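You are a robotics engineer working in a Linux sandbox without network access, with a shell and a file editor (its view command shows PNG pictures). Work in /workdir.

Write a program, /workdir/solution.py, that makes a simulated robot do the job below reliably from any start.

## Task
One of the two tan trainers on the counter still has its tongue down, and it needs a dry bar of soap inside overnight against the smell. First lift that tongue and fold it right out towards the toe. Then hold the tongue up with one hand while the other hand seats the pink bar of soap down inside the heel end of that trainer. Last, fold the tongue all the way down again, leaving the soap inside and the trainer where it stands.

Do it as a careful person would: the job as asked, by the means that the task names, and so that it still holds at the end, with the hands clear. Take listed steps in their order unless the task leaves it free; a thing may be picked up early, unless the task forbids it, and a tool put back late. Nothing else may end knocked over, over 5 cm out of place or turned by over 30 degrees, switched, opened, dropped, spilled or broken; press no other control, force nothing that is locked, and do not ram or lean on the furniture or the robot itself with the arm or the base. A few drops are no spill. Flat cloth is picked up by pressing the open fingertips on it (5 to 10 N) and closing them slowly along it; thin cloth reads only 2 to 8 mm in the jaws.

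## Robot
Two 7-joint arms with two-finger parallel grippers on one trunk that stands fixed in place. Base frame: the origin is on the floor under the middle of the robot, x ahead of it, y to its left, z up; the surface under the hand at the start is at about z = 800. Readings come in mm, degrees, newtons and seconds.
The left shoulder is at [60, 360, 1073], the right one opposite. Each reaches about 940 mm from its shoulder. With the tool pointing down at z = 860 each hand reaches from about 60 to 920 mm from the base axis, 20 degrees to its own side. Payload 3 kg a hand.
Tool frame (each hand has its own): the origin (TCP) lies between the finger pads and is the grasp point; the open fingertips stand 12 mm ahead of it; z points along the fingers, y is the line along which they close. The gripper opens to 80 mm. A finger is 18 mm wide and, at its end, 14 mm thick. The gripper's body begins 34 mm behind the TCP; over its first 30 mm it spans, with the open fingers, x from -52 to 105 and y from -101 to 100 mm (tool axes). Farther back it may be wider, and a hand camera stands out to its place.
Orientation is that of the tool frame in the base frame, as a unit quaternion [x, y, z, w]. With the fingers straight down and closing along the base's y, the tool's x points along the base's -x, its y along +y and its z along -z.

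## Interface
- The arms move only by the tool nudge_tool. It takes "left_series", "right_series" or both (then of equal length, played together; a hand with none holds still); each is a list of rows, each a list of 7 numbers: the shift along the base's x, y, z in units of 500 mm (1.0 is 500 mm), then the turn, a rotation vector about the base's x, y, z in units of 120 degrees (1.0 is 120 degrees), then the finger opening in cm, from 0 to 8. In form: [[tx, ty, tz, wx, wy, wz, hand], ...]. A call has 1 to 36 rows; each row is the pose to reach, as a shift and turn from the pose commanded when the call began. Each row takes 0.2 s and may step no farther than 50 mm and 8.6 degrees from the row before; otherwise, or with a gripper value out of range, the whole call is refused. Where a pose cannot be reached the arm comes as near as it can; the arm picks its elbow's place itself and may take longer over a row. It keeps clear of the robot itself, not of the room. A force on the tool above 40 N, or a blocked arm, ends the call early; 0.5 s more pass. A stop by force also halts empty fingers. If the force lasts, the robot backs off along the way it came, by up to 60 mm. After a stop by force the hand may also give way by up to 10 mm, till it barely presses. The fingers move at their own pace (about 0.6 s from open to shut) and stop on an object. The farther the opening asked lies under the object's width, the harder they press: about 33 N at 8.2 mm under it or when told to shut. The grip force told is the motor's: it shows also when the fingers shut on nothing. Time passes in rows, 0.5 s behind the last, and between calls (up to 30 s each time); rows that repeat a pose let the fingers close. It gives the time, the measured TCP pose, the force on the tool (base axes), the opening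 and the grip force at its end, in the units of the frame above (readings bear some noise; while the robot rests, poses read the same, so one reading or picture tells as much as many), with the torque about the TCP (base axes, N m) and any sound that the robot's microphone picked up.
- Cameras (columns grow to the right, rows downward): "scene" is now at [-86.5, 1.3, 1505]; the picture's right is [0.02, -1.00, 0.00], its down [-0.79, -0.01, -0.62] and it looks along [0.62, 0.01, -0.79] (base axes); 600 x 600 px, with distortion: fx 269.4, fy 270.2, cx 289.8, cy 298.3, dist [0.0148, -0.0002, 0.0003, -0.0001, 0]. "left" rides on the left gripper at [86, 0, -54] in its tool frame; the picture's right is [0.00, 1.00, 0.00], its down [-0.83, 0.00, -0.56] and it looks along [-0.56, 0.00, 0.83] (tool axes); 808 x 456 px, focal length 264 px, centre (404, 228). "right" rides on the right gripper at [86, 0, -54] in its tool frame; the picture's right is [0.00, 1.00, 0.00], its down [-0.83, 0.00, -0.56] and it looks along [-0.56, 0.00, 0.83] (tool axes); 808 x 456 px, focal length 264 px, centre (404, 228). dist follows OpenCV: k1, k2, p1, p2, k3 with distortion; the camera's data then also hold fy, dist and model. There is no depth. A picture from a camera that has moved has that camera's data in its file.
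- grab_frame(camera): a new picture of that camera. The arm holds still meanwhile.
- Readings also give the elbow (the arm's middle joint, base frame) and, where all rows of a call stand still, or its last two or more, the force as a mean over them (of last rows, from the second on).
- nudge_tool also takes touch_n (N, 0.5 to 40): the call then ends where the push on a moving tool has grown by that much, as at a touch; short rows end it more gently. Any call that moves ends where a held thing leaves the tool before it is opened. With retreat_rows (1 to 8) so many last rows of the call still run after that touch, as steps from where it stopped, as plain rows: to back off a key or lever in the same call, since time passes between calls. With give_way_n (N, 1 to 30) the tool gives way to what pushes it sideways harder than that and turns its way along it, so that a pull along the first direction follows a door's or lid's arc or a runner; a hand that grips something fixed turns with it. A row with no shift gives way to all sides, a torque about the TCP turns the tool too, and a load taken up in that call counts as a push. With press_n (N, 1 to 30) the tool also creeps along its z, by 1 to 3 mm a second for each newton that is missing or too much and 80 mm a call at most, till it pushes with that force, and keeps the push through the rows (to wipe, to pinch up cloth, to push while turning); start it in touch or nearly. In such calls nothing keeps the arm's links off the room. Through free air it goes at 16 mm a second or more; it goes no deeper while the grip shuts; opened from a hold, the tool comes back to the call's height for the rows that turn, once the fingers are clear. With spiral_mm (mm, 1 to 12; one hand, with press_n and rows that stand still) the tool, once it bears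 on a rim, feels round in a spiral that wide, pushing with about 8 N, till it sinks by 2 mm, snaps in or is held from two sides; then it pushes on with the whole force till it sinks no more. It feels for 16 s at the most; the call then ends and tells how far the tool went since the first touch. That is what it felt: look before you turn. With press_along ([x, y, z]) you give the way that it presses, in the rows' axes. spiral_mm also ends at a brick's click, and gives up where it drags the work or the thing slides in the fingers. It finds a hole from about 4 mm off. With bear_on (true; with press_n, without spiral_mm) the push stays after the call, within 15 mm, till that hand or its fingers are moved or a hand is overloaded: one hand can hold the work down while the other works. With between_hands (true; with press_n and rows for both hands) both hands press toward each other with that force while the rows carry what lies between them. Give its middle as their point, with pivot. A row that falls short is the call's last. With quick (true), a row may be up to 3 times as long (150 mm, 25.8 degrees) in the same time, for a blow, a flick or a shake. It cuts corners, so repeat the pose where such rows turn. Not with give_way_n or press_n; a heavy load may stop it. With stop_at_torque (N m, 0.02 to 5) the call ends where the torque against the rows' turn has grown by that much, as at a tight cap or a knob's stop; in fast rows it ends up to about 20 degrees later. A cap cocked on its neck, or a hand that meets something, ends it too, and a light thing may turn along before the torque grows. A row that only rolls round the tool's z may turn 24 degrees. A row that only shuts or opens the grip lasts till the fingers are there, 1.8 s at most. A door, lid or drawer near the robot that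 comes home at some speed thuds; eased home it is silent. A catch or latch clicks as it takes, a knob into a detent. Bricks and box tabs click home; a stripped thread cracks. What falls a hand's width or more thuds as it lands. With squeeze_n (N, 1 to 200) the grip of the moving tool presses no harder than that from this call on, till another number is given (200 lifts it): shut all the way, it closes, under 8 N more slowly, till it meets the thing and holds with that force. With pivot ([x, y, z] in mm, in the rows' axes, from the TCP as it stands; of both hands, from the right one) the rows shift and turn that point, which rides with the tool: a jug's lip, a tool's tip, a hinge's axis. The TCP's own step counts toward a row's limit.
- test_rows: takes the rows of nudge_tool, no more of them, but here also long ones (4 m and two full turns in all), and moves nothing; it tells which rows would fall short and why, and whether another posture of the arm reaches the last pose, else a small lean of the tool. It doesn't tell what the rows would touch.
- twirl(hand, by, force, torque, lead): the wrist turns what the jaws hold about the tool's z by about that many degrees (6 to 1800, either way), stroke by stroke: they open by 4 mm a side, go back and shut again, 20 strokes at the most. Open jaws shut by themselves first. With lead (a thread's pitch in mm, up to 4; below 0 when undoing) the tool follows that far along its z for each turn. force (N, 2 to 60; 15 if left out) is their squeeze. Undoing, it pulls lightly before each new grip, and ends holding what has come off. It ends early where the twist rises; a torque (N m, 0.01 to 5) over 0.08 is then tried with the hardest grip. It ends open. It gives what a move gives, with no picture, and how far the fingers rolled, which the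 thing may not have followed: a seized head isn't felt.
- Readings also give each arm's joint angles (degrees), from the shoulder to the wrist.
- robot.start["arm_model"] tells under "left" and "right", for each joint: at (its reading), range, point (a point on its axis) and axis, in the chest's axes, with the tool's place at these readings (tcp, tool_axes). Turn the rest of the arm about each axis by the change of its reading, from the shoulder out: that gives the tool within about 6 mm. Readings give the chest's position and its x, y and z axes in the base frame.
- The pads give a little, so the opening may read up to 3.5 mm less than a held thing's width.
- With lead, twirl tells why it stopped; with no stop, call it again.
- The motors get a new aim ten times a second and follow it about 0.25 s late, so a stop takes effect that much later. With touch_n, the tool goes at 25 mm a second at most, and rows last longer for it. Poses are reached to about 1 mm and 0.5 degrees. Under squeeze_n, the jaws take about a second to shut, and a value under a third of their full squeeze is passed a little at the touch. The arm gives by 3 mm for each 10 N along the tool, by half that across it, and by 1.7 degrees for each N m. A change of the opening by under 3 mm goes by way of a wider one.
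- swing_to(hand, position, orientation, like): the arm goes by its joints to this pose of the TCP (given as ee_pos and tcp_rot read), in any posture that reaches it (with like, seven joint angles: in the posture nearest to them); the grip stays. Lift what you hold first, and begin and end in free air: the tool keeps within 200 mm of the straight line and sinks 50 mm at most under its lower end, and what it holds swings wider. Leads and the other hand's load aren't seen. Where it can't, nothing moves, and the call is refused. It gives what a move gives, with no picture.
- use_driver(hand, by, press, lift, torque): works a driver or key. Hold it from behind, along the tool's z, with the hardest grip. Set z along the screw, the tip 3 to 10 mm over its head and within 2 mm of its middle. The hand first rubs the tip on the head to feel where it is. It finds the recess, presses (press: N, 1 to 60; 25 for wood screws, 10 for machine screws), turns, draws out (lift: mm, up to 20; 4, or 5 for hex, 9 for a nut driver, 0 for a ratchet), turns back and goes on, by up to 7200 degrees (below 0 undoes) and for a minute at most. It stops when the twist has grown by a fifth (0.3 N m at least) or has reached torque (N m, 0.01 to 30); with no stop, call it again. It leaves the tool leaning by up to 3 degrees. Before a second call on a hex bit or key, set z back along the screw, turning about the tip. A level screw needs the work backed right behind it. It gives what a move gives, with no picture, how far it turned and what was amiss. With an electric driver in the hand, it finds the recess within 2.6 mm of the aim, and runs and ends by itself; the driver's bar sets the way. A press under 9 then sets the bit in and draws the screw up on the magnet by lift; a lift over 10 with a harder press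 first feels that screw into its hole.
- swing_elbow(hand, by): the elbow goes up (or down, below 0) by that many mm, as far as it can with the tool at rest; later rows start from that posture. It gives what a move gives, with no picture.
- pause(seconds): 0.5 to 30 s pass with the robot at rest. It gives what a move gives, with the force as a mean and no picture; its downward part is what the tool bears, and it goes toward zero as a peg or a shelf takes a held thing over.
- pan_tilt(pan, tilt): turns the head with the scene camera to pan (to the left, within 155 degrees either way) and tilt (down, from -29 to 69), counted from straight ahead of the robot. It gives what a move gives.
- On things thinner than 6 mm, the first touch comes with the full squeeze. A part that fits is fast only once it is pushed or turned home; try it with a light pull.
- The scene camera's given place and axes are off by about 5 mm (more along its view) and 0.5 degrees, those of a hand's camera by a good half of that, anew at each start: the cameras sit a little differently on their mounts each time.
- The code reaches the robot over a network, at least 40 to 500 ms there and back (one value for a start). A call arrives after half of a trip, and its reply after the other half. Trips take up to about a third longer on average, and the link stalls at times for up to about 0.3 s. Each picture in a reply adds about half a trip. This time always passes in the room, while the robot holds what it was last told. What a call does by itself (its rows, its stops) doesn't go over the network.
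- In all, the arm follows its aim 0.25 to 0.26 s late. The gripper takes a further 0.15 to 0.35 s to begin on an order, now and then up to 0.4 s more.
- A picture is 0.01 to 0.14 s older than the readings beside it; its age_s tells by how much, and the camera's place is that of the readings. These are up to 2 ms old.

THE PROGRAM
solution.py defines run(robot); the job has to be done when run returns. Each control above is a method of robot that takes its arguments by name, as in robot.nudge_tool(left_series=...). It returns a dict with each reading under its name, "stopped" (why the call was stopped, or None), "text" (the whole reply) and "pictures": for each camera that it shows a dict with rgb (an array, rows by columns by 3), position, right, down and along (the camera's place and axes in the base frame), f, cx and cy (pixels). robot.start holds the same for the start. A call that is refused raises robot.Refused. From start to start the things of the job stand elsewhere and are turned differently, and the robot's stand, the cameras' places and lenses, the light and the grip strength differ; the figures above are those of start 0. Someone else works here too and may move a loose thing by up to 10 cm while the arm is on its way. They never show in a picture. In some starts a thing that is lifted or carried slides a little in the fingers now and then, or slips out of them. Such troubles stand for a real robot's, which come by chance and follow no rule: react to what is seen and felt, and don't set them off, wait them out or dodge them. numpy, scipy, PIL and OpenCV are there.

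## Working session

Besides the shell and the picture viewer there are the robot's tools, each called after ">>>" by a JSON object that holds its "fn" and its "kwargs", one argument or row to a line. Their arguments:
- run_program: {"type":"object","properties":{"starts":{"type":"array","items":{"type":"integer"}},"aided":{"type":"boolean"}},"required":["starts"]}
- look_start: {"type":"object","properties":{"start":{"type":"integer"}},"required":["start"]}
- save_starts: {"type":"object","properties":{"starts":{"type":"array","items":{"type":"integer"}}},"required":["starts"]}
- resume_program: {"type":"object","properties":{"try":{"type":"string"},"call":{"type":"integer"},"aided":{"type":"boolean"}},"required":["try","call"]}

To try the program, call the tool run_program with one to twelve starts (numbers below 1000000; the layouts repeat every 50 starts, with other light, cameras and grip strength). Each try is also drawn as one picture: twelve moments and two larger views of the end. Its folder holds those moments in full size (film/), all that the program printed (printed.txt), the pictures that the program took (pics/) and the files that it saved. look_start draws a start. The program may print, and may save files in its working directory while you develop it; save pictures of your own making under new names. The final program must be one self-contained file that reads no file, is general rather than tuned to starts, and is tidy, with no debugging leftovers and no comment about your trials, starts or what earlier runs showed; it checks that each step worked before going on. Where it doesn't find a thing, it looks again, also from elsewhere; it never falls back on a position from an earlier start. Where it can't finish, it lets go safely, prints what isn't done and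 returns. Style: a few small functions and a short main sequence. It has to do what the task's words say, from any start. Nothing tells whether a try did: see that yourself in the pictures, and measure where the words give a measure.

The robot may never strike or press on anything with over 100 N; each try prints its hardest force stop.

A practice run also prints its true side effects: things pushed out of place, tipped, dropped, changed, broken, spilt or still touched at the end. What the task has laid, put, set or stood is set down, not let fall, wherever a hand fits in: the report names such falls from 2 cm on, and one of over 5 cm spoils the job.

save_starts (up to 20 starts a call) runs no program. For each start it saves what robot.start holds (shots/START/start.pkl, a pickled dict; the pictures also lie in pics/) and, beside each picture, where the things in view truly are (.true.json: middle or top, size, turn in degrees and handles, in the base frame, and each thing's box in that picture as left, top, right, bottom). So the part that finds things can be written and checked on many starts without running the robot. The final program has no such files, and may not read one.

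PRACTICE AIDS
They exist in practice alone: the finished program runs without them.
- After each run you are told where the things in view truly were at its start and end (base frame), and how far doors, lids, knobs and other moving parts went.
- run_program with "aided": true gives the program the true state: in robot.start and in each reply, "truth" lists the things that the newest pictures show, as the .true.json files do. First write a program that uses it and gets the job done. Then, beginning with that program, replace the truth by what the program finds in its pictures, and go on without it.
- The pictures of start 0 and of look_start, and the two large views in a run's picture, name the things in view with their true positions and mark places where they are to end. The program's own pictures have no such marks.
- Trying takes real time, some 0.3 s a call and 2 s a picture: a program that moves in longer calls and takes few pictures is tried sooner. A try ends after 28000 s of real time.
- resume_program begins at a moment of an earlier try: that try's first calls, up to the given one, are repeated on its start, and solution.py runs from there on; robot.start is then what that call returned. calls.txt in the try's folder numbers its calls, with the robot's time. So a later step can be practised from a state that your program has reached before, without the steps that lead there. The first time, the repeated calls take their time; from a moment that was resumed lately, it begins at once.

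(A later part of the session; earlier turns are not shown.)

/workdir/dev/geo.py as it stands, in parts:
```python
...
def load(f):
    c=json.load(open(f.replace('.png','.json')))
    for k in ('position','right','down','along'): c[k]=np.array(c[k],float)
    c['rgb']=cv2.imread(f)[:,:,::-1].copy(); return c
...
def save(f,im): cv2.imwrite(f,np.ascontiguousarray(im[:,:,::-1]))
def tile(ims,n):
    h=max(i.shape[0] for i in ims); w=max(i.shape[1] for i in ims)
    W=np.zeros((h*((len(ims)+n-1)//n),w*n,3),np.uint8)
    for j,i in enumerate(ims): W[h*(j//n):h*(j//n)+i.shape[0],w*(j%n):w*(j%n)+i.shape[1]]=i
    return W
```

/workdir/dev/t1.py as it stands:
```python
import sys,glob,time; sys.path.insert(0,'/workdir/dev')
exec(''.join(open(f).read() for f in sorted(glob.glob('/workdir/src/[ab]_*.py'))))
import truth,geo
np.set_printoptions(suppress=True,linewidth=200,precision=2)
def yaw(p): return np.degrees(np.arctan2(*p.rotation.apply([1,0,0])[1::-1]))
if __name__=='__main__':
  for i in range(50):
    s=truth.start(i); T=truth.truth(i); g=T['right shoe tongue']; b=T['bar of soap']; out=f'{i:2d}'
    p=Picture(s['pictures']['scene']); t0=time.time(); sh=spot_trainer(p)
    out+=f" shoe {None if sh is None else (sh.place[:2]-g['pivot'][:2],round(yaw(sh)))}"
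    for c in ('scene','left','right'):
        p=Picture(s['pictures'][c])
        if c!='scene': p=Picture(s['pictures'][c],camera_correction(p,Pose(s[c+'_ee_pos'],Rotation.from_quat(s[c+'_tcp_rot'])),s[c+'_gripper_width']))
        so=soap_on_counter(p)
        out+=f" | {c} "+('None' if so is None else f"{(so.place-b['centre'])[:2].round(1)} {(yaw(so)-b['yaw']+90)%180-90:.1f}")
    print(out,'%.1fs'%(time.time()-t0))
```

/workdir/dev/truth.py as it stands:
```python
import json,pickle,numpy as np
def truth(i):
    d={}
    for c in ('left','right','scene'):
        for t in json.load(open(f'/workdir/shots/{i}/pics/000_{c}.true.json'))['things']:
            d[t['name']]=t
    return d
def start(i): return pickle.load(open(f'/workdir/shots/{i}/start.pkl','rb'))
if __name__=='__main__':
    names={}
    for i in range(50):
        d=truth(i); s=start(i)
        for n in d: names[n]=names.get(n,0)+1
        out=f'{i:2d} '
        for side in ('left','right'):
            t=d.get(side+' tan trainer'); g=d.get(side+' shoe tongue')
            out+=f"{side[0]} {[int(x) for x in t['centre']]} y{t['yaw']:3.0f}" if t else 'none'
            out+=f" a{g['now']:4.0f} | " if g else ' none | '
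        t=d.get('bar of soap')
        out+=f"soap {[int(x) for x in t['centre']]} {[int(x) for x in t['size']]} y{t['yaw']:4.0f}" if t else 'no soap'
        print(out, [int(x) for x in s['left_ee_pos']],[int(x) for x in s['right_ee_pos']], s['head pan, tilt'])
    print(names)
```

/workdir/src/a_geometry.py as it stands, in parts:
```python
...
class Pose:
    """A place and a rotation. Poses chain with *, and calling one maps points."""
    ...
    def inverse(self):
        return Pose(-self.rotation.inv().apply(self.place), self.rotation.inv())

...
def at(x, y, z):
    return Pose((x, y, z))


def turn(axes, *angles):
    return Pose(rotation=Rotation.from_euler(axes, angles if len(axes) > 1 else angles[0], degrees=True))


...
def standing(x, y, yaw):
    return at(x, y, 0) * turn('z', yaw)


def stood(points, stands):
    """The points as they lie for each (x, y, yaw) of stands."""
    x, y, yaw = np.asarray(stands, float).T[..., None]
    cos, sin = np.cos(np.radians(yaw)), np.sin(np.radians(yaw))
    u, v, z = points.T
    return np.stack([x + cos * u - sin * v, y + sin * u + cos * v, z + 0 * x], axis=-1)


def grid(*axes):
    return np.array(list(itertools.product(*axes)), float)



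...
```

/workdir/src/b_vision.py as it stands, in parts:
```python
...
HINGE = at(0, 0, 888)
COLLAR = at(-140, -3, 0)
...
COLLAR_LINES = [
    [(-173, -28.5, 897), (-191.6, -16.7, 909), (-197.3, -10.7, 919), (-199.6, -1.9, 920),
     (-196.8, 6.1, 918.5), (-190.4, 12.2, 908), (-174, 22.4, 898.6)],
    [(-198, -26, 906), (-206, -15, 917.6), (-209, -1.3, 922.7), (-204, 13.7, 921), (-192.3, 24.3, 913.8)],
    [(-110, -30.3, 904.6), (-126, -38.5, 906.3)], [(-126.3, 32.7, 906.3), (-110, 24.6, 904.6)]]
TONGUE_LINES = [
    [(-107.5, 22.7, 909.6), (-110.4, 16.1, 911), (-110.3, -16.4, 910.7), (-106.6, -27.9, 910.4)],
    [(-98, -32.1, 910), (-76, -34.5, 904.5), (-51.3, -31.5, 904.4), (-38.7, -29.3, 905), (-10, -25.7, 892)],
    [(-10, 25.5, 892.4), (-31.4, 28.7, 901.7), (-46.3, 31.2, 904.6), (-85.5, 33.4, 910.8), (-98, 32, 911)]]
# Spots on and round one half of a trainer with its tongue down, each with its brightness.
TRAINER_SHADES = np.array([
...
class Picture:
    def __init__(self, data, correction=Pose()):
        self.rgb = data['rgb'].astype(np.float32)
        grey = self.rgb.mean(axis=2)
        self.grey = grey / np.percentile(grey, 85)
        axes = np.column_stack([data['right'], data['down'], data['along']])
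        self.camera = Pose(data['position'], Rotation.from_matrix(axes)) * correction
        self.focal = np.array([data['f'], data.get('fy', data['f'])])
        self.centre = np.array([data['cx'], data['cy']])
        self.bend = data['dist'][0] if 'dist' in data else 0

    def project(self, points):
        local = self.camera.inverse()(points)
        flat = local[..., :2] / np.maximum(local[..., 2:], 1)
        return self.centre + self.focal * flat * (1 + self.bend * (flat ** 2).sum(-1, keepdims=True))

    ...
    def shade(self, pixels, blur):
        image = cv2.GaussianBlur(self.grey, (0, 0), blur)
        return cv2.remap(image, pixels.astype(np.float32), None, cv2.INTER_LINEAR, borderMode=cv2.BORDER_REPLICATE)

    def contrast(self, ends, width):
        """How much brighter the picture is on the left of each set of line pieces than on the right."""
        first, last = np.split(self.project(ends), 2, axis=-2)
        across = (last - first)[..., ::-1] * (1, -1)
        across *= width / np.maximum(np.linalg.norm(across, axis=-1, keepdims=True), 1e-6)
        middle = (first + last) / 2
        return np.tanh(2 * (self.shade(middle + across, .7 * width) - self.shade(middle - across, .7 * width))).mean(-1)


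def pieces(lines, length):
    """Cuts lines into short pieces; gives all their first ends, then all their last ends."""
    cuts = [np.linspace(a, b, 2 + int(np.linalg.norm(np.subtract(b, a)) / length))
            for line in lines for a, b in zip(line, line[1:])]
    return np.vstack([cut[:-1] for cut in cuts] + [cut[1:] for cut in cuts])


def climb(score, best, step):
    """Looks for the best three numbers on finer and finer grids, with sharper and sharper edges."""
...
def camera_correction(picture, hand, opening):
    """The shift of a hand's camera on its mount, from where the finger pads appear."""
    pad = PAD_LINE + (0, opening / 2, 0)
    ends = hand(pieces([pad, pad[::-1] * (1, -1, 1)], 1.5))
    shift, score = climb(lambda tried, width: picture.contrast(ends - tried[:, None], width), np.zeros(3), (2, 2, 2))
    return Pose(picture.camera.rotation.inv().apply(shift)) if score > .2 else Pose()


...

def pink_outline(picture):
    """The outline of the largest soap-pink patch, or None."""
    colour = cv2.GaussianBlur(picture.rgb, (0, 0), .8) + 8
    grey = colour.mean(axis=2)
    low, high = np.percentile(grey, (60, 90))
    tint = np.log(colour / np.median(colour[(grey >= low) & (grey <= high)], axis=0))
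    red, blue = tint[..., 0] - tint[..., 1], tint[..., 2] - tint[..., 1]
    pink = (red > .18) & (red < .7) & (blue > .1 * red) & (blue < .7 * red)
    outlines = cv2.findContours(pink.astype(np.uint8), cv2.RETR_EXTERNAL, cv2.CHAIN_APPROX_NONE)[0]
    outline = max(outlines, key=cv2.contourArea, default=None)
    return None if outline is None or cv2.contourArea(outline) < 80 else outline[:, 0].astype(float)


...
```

```bash
cd /workdir; ls runs/025_start3/pics runs/025_start3; python - <<'E'
import sys,glob; sys.path.insert(0,'dev')
import geo,cv2
ims=[]
for s in (3,49):
    fs=sorted(glob.glob(f'runs/025_start{s}/pics/*left.png'))[1:]
    for k in (0,2,4,5,6): ims.append(geo.load(fs[k])['rgb'][:400,270:590])
geo.save('dev/m.png',geo.tile(ims,5))
E
```

```text
runs/025_start3:
calls.txt
film
film.png
log.json
pics
printed.txt
solution.py

runs/025_start3/pics:
000_left.json
000_left.png
000_right.json
000_right.png
000_scene.json
000_scene.png
005_scene.json
005_scene.png
007_left.json
007_left.png
010_left.json
010_left.png
024_left.json
024_left.png
026_left.json
026_left.png
040_left.json
040_left.png
054_left.json
054_left.png
068_left.json
068_left.png
070_left.json
070_left.png
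074_scene.json
074_scene.png
```

View /workdir/dev/m.png

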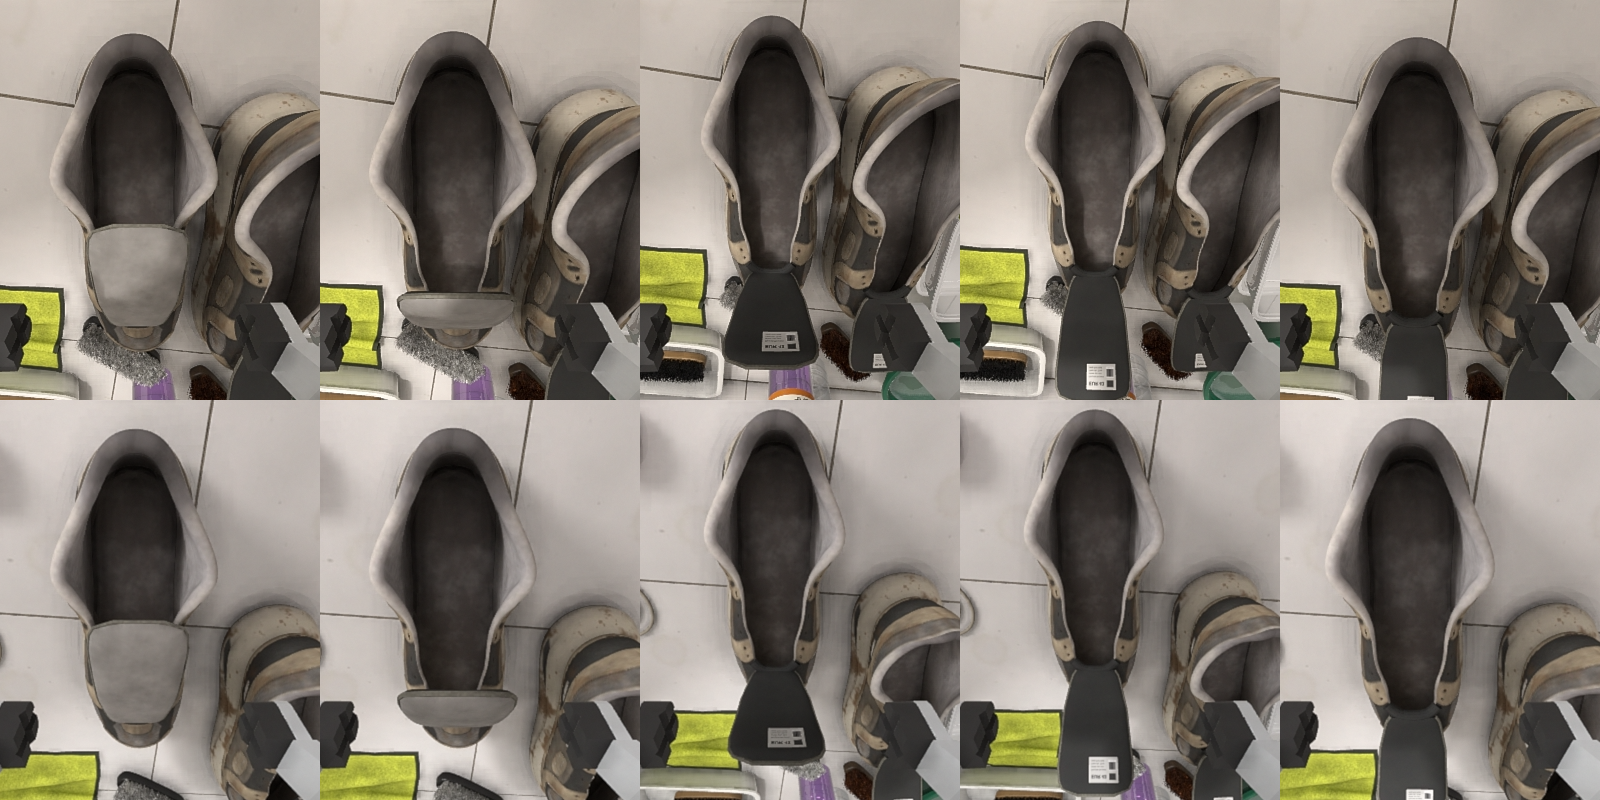

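```bash
cd /workdir; cat > dev/t2.py <<'E'
from t1 import *
import json
def views():
    out=[]
    for s in (3,49,10):
        log=json.load(open(f'/workdir/runs/025_start{s}/log.json'))
        for f,l in zip(sorted(glob.glob(f'/workdir/runs/025_start{s}/pics/*left.png'))[1:],log):
            p=Picture(geo.load(f)); p.camera=Pose(l['camera'][0],Rotation.from_quat(l['camera'][1])); g=l['tongue']
            out.append((s,p,standing(*g['pivot'][:2],np.degrees(np.arctan2(-g['axis'][0],g['axis'][1]))),g['now']))
    return out
def ortho(p,S,z,ur=(-230,130),vr=(-60,60),s=2.6):
    V,U=np.meshgrid(np.arange(vr[0],vr[1],1/s),np.arange(ur[0],ur[1],1/s))
    im=cv2.remap(p.rgb,p.project(S(np.stack([U,V,U*0+z],-1))).astype(np.float32),None,cv2.INTER_LINEAR); im=(np.clip(im/np.percentile(p.rgb,85),0,1)**.7*255).astype(np.uint8); g=im.copy()
    for a in range(ur[0],ur[1],10): cv2.line(g,(0,int((a-ur[0])*s)),(im.shape[1],int((a-ur[0])*s)),(255,0,0) if a%50==0 else (0,160,255),1); cv2.putText(g,str(a),(0,int((a-ur[0])*s)-2),0,.35,(255,0,0))
    for a in range(vr[0],vr[1],10): cv2.line(g,(int((a-vr[0])*s),0),(int((a-vr[0])*s),im.shape[0]),(255,0,0) if a%50==0 else (0,160,255),1)
    return cv2.addWeighted(im,.6,g,.4,0)
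if __name__=='__main__':
    V=views()
    s,p,S,a=V[6]; s2,p2,S2,a2=V[14]
    geo.save('/workdir/dev/m.png',geo.tile([ortho(p,S,895,ur=(-140,130),s=3.6),ortho(p2,S2,895,ur=(-140,130),s=3.6),ortho(V[15][1],V[15][2],895,ur=(-140,130),s=3.6)],3))
E
cd dev; python t2.py
```

```text
(no output)
```

View /workdir/dev/m.png

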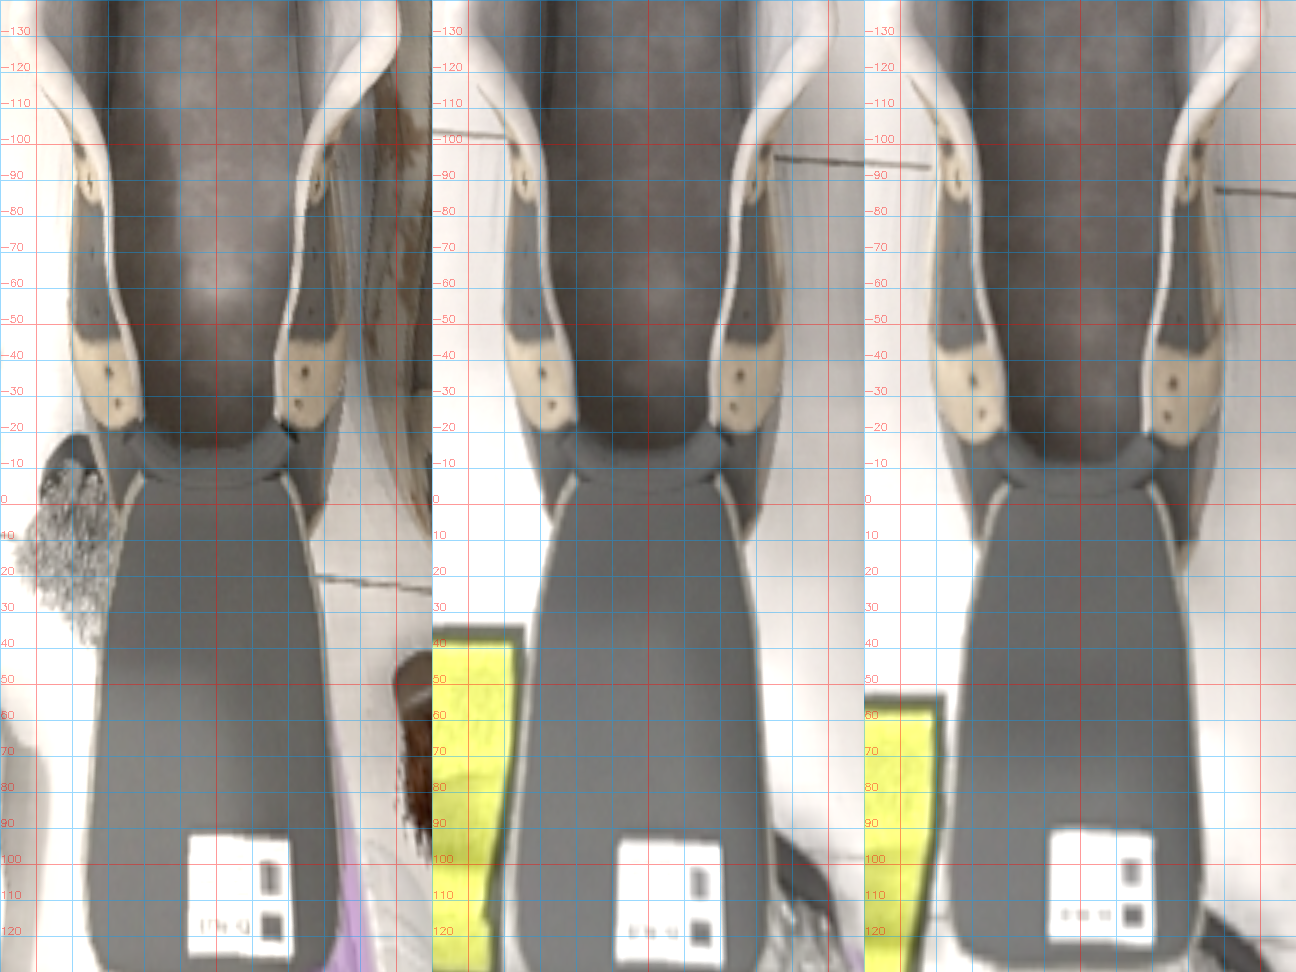

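```bash
cd /workdir/dev; cat > t3.py <<'E'
from t2 import *
V=views()
def ep(C,n=4):
    return np.vstack([a+(b-a)*((np.arange(n)[:,None]+.5)/n) for a,b in zip(C,C[1:])]), np.repeat(np.diff(C,axis=0),n,0)*.02
def samp(g,X): return cv2.remap(g,X.astype(np.float32),None,cv2.INTER_LINEAR,borderMode=cv2.BORDER_REPLICATE)
def meas(pic,P,Q,r):
    a=pic.project(P); d=pic.project(Q)-a; n=d[...,::-1]*[1,-1]/np.linalg.norm(d,axis=-1,keepdims=True)
    g=cv2.GaussianBlur(pic.grey,(0,0),.8); o=np.arange(-r,r+.01,.1)
    X=a[:,None]+o[None,:,None]*n[:,None]; c=samp(g,X+1.2*n[:,None])-samp(g,X-1.2*n[:,None])
    c=cv2.GaussianBlur(c,(9,1),2)
    return a+o[c.argmax(1)][:,None]*n,n,c.max(1)*((c.argmax(1)>0)&(c.argmax(1)<len(o)-1))
def fold(a): return HINGE*turn('y',a)*HINGE.inverse()
def learn(lines,frames,rs,prior=.1):
    L=[np.array(l,float) for l in lines]; cut=np.cumsum([len(l) for l in L])[:-1]; X0=np.vstack(L); X=X0.copy()
    def pts(X):
        e=[ep(c) for c in np.split(X,cut)]; return np.vstack([a for a,b in e]),np.vstack([b for a,b in e])
    for r in rs:
        P,T=pts(X); M=[meas(p,F(P),F(P+T),r) for p,F in frames]
        def res(x):
            P=pts(x.reshape(-1,3))[0]
            return np.r_[np.concatenate([((p.project(F(P))-q)*n).sum(1)*(k>.05) for (p,F),(q,n,k) in zip(frames,M)]),prior*(x-X0.ravel())]
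        s=least_squares(res,X.ravel(),loss='soft_l1',f_scale=.5); X=s.x.reshape(-1,3)
    print('rms',np.sqrt(np.mean(s.fun**2)),'contrast',np.mean([m[2] for m in M],0).reshape(-1,4).mean(1))
    return [c.round(1).tolist() for c in np.split(X,cut)]
if __name__=='__main__':
    # collar-only stands
    for s,p,S,a in V:
        ends=pieces(COLLAR_LINES,4)-COLLAR.place; F=S*COLLAR
        b,sc=climb(lambda t,w:p.contrast(F(stood(ends,t)),w),np.zeros(3),(2,2,1.5)); print(s,a,b,round(sc,2))
    # label by threshold
    for s,p,S,a in V:
        if a<60: continue
        T=S*fold(a); px=p.project(T(np.array([(-70,-15,900),(-70,28,900),(-104,28,905),(-104,-15,905)])))
        print(s,a,px.round().tolist())
    lab=[[(-75,-8,903),(-75,19,903),(-97,19,905),(-97,-8,905),(-75,-8,903)]]
    for l in (lab,[lab[0][::-1]]):
        print(learn(l,[(p,S*fold(a)) for s,p,S,a in V if a>60],(12,10,8,5,3)))
    gap=[[(-24,-20.5,890),(-50,-25,893),(-62,-28,895),(-88,-28.5,900),(-108,-31,903)],[(-108,26,903),(-88,22,900),(-62,21.5,895),(-40,17,892),(-24,16.5,890)]]
    print(learn(gap,[(p,S) for s,p,S,a in V if a>60],(5,4,3,3)))
E
python t3.py
```

```text
3 -0.0 [ 0.24 -0.36  0.09] 0.38
3 -0.0 [ 0.44 -0.6   0.  ] 0.44
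3 25.2 [0.76 0.4  0.9 ] 0.38
3 25.2 [ 0.6  -0.24 -0.3 ] 0.44
3 71.6 [ 0.24 -0.36  0.21] 0.45
3 114.9 [-0.16  0.    0.06] 0.42
3 156.8 [ 1.08 -0.44  0.48] 0.37
3 156.8 [ 0.84 -0.6   0.48] 0.44
49 -0.0 [0.   0.56 0.3 ] 0.35
49 -0.0 [0.   0.64 0.03] 0.41
49 25.6 [0.6  1.   0.15] 0.35
49 25.6 [0.84 0.8  0.27] 0.4
49 70.2 [0.16 0.4  0.42] 0.4
49 114.6 [1.16 0.16 0.54] 0.41
49 156.6 [0.24 1.   0.06] 0.34
49 156.6 [0.4  1.16 0.36] 0.41
10 -0.0 [-0.4   0.4   0.12] 0.41
10 -0.0 [-0.84  0.4   0.72] 0.44
10 24.3 [-0.24  0.84  0.45] 0.4
10 24.3 [-0.76  0.76 -0.3 ] 0.43
10 69.0 [-0.84  0.16  1.29] 0.43
10 113.6 [-1.24  0.4   1.05] 0.43
10 155.7 [-0.16  0.4   0.87] 0.34
10 155.7 [-0.84  0.56  0.54] 0.44
3 71.6 [[382.0, 320.0], [437.0, 321.0], [443.0, 355.0], [378.0, 354.0]]
3 114.9 [[388.0, 353.0], [434.0, 353.0], [436.0, 397.0], [386.0, 397.0]]
3 156.8 [[389.0, 391.0], [434.0, 391.0], [432.0, 421.0], [389.0, 421.0]]
3 156.8 [[393.0, 334.0], [432.0, 335.0], [431.0, 361.0], [393.0, 360.0]]
49 70.2 [[387.0, 316.0], [442.0, 317.0], [449.0, 349.0], [384.0, 349.0]]
49 114.6 [[389.0, 345.0], [436.0, 345.0], [438.0, 388.0], [388.0, 388.0]]
49 156.6 [[388.0, 383.0], [433.0, 383.0], [432.0, 413.0], [389.0, 413.0]]
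49 156.6 [[392.0, 329.0], [431.0, 329.0], [430.0, 355.0], [392.0, 355.0]]
10 69.0 [[390.0, 316.0], [445.0, 317.0], [452.0, 348.0], [388.0, 347.0]]
10 113.6 [[388.0, 348.0], [435.0, 349.0], [437.0, 392.0], [387.0, 392.0]]
10 155.7 [[395.0, 386.0], [440.0, 387.0], [438.0, 417.0], [395.0, 417.0]]
10 155.7 [[393.0, 332.0], [432.0, 333.0], [431.0, 359.0], [393.0, 359.0]]
rms 1.077530735372969 contrast [0.44 0.38 0.2  0.06]
[[[-98.6, -2.7, 907.2], [-91.7, 16.1, 896.0], [-96.5, 17.7, 906.0], [-97.1, -4.2, 899.3], [-75.5, -4.0, 906.2]]]
rms 0.839407720390628 contrast [0.51 0.57 0.54 0.58]
[[[-74.3, -7.4, 903.9], [-98.3, -6.8, 906.7], [-98.9, 19.6, 905.7], [-78.1, 19.4, 903.7], [-77.7, -8.0, 904.4]]]
rms 0.4468506648142099 contrast [0.42 0.46 0.46 0.47 0.41 0.4  0.37 0.31]
[[[-24.1, -21.3, 889.6], [-40.5, -22.0, 894.3], [-65.6, -27.4, 898.4], [-95.0, -27.9, 900.4], [-107.6, -29.4, 904.6]], [[-108.4, 24.9, 902.2], [-94.7, 22.1, 900.2], [-63.7, 21.9, 893.6], [-36.0, 17.6, 886.4], [-23.7, 17.3, 888.4]]]
```

```bash
cd /workdir; python - <<'E'
s=open('src/b_vision.py').read()
s=s.replace('''# Spots on and round one half''','''# With the tongue lifted, the gap between the eyelets and the label under the tongue show instead.
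GAP_LINES = [
    [(-24.1, -21.3, 889.6), (-40.5, -22, 894.3), (-65.6, -27.4, 898.4), (-95, -27.9, 900.4), (-107.6, -29.4, 904.6)],
    [(-108.4, 24.9, 902.2), (-94.7, 22.1, 900.2), (-63.7, 21.9, 893.6), (-36, 17.6, 886.4), (-23.7, 17.3, 888.4)]]
LABEL_LINE = [(-77.5, -7.6, 904.2), (-98.3, -6.9, 906.6), (-98.8, 19.6, 905.8), (-78, 19.4, 903.8), (-77.5, -7.6, 904.2)]
# Spots on and round one half''')
s=s.replace('''def pink_outline(''','''def tongue_edges(angle):
    fold = HINGE * turn('y', angle) * HINGE.inverse()
    return pieces([fold(line) for line in (TONGUE_LINES if angle < 40 else [LABEL_LINE])], 4)


def tongue_angle(picture, shoe):
    """How far the tongue is folded out, and how clearly that shows."""
    scores = [picture.contrast(shoe(tongue_edges(angle)), 1.5) for angle in range(-2, 164)]
    return np.argmax(scores) - 2, max(scores)


def fit_trainer(picture, guess):
    """The pose of the trainer that stands within 110 mm of the guess and its tongue's angle, or None."""
    def fit(lines, best):
        ends = pieces(lines, 4) - COLLAR.place
        return climb(lambda tried, width: picture.contrast(frame(stood(ends, tried)), width), best, (2, 2, 1.5))

    frame = guess * COLLAR
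    stands = grid(range(-108, 109, 4), range(-108, 109, 4), range(-24, 25, 6))
    stands = stands[np.hypot(stands[:, 0], stands[:, 1]) < 110]
    scores = picture.contrast(frame(stood(pieces(COLLAR_LINES, 10) - COLLAR.place, stands)), 4)
    stand, _ = fit(COLLAR_LINES, stands[scores.argmax()])
    angle, _ = tongue_angle(picture, frame * standing(*stand) * COLLAR.inverse())
    stand, score = fit(COLLAR_LINES + (TONGUE_LINES if angle < 5 else GAP_LINES if angle >= 40 else []), stand)
    shoe = frame * standing(*stand) * COLLAR.inverse()
    angle, clear = tongue_angle(picture, shoe)
    print('fit', scores.max().round(2), round(score, 2), round(clear, 2), end=' ')
    return (shoe, angle) if score > .2 and clear > .1 else None


def pink_outline(''')
open('src/b_vision.py','w').write(s)
E
cd dev; cat > t4.py <<'E'
from t2 import *
rng=np.random.default_rng(0)
for s,p,S,a in views():
    t0=time.time(); g=S*COLLAR*standing(*rng.uniform(-70,70,2),rng.uniform(-15,15))*COLLAR.inverse()
    r=fit_trainer(p,g)
    print(s,a,None if r is None else (r[1],(S.inverse()*r[0]).place[:2],(S.inverse()*r[0]*COLLAR).place[:2]-COLLAR.place[:2],round(yaw(S.inverse()*r[0]),1)),'%.1f'%(time.time()-t0))
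for i in range(0,50,2):
    s=truth.start(i); g=truth.truth(i)['right shoe tongue']; S=standing(*g['pivot'][:2],np.degrees(np.arctan2(-g['axis'][0],g['axis'][1])))
    c='left'; p=Picture(s['pictures'][c]); p=Picture(s['pictures'][c],camera_correction(p,Pose(s[c+'_ee_pos'],Rotation.from_quat(s[c+'_tcp_rot'])),s[c+'_gripper_width']))
    r=fit_trainer(p,S*at(20,-30,0))
    print(i,S.inverse()(p.camera.place).round(),None if r is None else (r[1],(S.inverse()*r[0]).place[:2],round(yaw(S.inverse()*r[0]),1)))
E
python t4.py
```

```text
Traceback (most recent call last):
  File "/workdir/dev/t4.py", line 5, in <module>
    r=fit_trainer(p,g)
  File "<string>", line 227, in fit_trainer
  File "<string>", line 212, in tongue_angle
  File "<string>", line 165, in contrast
  File "<string>", line 157, in shade
cv2.error: OpenCV(4.12.0) /io/opencv/modules/imgproc/src/imgwarp.cpp:1821: error: (-215:Assertion failed) ((map1.type() == CV_32FC2 || map1.type() == CV_16SC2) && map2.empty()) || (map1.type() == CV_32FC1 && map2.type() == CV_32FC1) in function 'remap'
```

```bash
cd /workdir; python - <<'E'
s=open('src/b_vision.py').read()
s=s.replace("""        image = cv2.GaussianBlur(self.grey, (0, 0), blur)
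        return cv2.remap(image, pixels.astype(np.float32), None, cv2.INTER_LINEAR, borderMode=cv2.BORDER_REPLICATE)
""","""        if blur not in self.blurred:
            self.blurred[blur] = cv2.GaussianBlur(self.grey, (0, 0), blur)
        return cv2.remap(self.blurred[blur], pixels.astype(np.float32), None, cv2.INTER_LINEAR,
                         borderMode=cv2.BORDER_REPLICATE)
""").replace("""        self.grey = grey / np.percentile(grey, 85)
""","""        self.grey = grey / np.percentile(grey, 85)
        self.blurred = {}
""").replace("picture.contrast(shoe(tongue_edges(angle)), 1.5) for","picture.contrast(shoe([tongue_edges(angle)]), 1.5)[0] for")
open('src/b_vision.py','w').write(s)
E
cd dev; python t4.py
```

```text
fit 0.44 0.35 0.35 3 -0.0 (np.int64(0), array([-0.18, -0.23]), array([-0.18, -0.3 ]), np.float64(0.0)) 1.4
fit 0.5 0.4 0.41 3 -0.0 (np.int64(-1), array([ 0.27, -0.7 ]), array([ 0.27, -0.6 ]), np.float64(-0.0)) 1.2
fit 0.51 0.38 0.09 3 25.2 None 1.1
fit 0.53 0.44 0.19 3 25.2 (np.int64(25), array([ 0.47, -0.43]), array([ 0.46, -0.11]), np.float64(-0.1)) 1.1
fit 0.49 0.56 0.51 3 71.6 (np.int64(72), array([ 0.15, -0.67]), array([ 0.15, -0.57]), np.float64(-0.0)) 1.0
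fit 0.56 0.55 0.82 3 114.9 (np.int64(115), array([-0.05,  0.  ]), array([-0.05, -0.1 ]), np.float64(0.0)) 1.1
fit 0.43 0.49 0.85 3 156.8 (np.int64(157), array([ 1.03, -0.22]), array([ 1.04, -0.54]), np.float64(0.1)) 1.1
fit 0.51 0.56 0.85 3 156.8 (np.int64(157), array([ 0.86, -0.6 ]), array([ 0.87, -0.91]), np.float64(0.1)) 1.1
fit 0.48 0.33 0.32 49 -0.0 (np.int64(0), array([-0.21, -1.04]), array([-0.24,  0.34]), np.float64(-0.6)) 1.0
fit 0.54 0.37 0.34 49 -0.0 (np.int64(0), array([-0.19, -0.27]), array([-0.21,  0.5 ]), np.float64(-0.3)) 1.3
fit 0.53 0.39 0.28 49 25.6 (np.int64(132), array([0.77, 0.4 ]), array([0.76, 0.69]), np.float64(-0.1)) 1.2
fit 0.47 0.38 0.15 49 25.6 (np.int64(55), array([0.81, 0.11]), array([0.8 , 0.53]), np.float64(-0.2)) 1.1
fit 0.52 0.5 0.54 49 70.2 (np.int64(71), array([-0.  , -0.11]), array([-0.01,  0.18]), np.float64(-0.1)) 1.2
fit 0.51 0.51 0.8 49 114.6 (np.int64(112), array([1.07, 0.21]), array([ 1.08, -0.14]), np.float64(0.1)) 1.0
fit 0.45 0.47 0.84 49 156.6 (np.int64(156), array([0.21, 0.08]), array([0.2 , 0.84]), np.float64(-0.3)) 1.0
fit 0.54 0.51 0.82 49 156.6 (np.int64(155), array([0.43, 0.07]), array([0.41, 0.79]), np.float64(-0.3)) 1.0
fit 0.44 0.36 0.34 10 -0.0 (np.int64(-1), array([-0.57, -0.18]), array([-0.58,  0.32]), np.float64(-0.2)) 1.2
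fit 0.55 0.4 0.39 10 -0.0 (np.int64(0), array([-1.02,  0.14]), array([-1.01,  0.02]), np.float64(0.0)) 1.2
fit 0.47 0.4 0.12 10 24.3 (np.int64(24), array([-0.27,  2.06]), array([-0.24,  0.87]), np.float64(0.5)) 1.0
fit 0.49 0.43 0.23 10 24.3 (np.int64(24), array([-0.71, -0.12]), array([-0.73,  0.75]), np.float64(-0.4)) 1.1
fit 0.55 0.53 0.68 10 69.0 (np.int64(69), array([-0.81,  0.93]), array([-0.78, -0.37]), np.float64(0.5)) 1.1
fit 0.5 0.55 0.82 10 113.6 (np.int64(115), array([-1.35,  0.23]), array([-1.35,  0.08]), np.float64(0.1)) 1.1
fit 0.4 0.49 0.81 10 155.7 (np.int64(157), array([-0.31,  0.06]), array([-0.32,  0.2 ]), np.float64(-0.1)) 1.1
fit 0.54 0.56 0.82 10 155.7 (np.int64(157), array([-0.76,  0.24]), array([-0.76,  0.23]), np.float64(0.0)) 1.2
fit 0.56 0.33 0.35 0 [-194.  296. 1197.] (np.int64(0), array([-0.78,  4.48]), np.float64(1.6))
fit 0.54 0.39 0.38 2 [-233.  184. 1207.] (np.int64(0), array([-0.49,  2.82]), np.float64(1.1))
fit 0.55 0.41 0.45 4 [-304.  229. 1245.] (np.int64(0), array([ 0.78, -0.55]), np.float64(0.9))
fit 0.54 0.41 0.44 6 [-255.  220. 1232.] (np.int64(0), array([0.35, 1.84]), np.float64(0.7))
fit 0.54 0.35 0.31 8 [-229.  158. 1240.] (np.int64(-1), array([0.44, 5.37]), np.float64(1.7))
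fit 0.53 0.42 0.45 10 [-349.  229. 1259.] (np.int64(-1), array([-4.61,  5.34]), np.float64(1.2))
fit 0.53 0.4 0.45 12 [-341.  245. 1280.] (np.int64(0), array([-1.18,  1.87]), np.float64(1.3))
fit 0.51 0.36 0.37 14 [-293.  184. 1209.] (np.int64(0), array([-2.56,  2.65]), np.float64(1.0))
fit 0.5 0.37 0.44 16 [-322.  218. 1209.] (np.int64(0), array([-0.78,  3.07]), np.float64(1.3))
fit 0.52 0.41 0.45 18 [-279.  196. 1181.] (np.int64(0), array([0.81, 4.46]), np.float64(1.3))
fit 0.55 0.2 0.42 20 [-208.  310. 1230.] None
fit 0.46 0.33 0.37 22 [-138.  165. 1254.] (np.int64(-1), array([2.47, 2.09]), np.float64(1.2))
fit 0.57 0.37 0.35 24 [-277.  253. 1280.] (np.int64(-1), array([-1.52,  3.39]), np.float64(1.5))
fit 0.53 0.37 0.42 26 [-230.  304. 1178.] (np.int64(0), array([-0.42,  7.12]), np.float64(1.6))
fit 0.55 0.36 0.35 28 [-218.  190. 1229.] (np.int64(-1), array([-0.66,  4.71]), np.float64(1.3))
fit 0.56 0.16 0.33 30 [-228.  246. 1194.] None
fit 0.51 0.39 0.44 32 [-286.  188. 1175.] (np.int64(0), array([0.19, 1.77]), np.float64(0.7))
fit 0.56 0.4 0.4 34 [-269.  287. 1271.] (np.int64(0), array([-0.88,  2.91]), np.float64(1.5))
fit 0.58 0.18 0.28 36 [-184.  282. 1270.] None
fit 0.53 0.35 0.38 38 [-195.  276. 1186.] (np.int64(0), array([-0.01,  0.92]), np.float64(0.7))
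fit 0.56 0.15 0.3 40 [-147.  265. 1214.] None
fit 0.58 0.19 0.18 42 [-143.  265. 1270.] None
fit 0.55 0.38 0.38 44 [-272.  178. 1255.] (np.int64(0), array([-1.05,  4.01]), np.float64(1.2))
fit 0.51 0.38 0.43 46 [-213.  200. 1189.] (np.int64(0), array([-1.35,  2.05]), np.float64(1.4))
fit 0.56 0.34 0.37 48 [-235.  240. 1182.] (np.int64(0), array([-0.31,  1.66]), np.float64(1.3))
```

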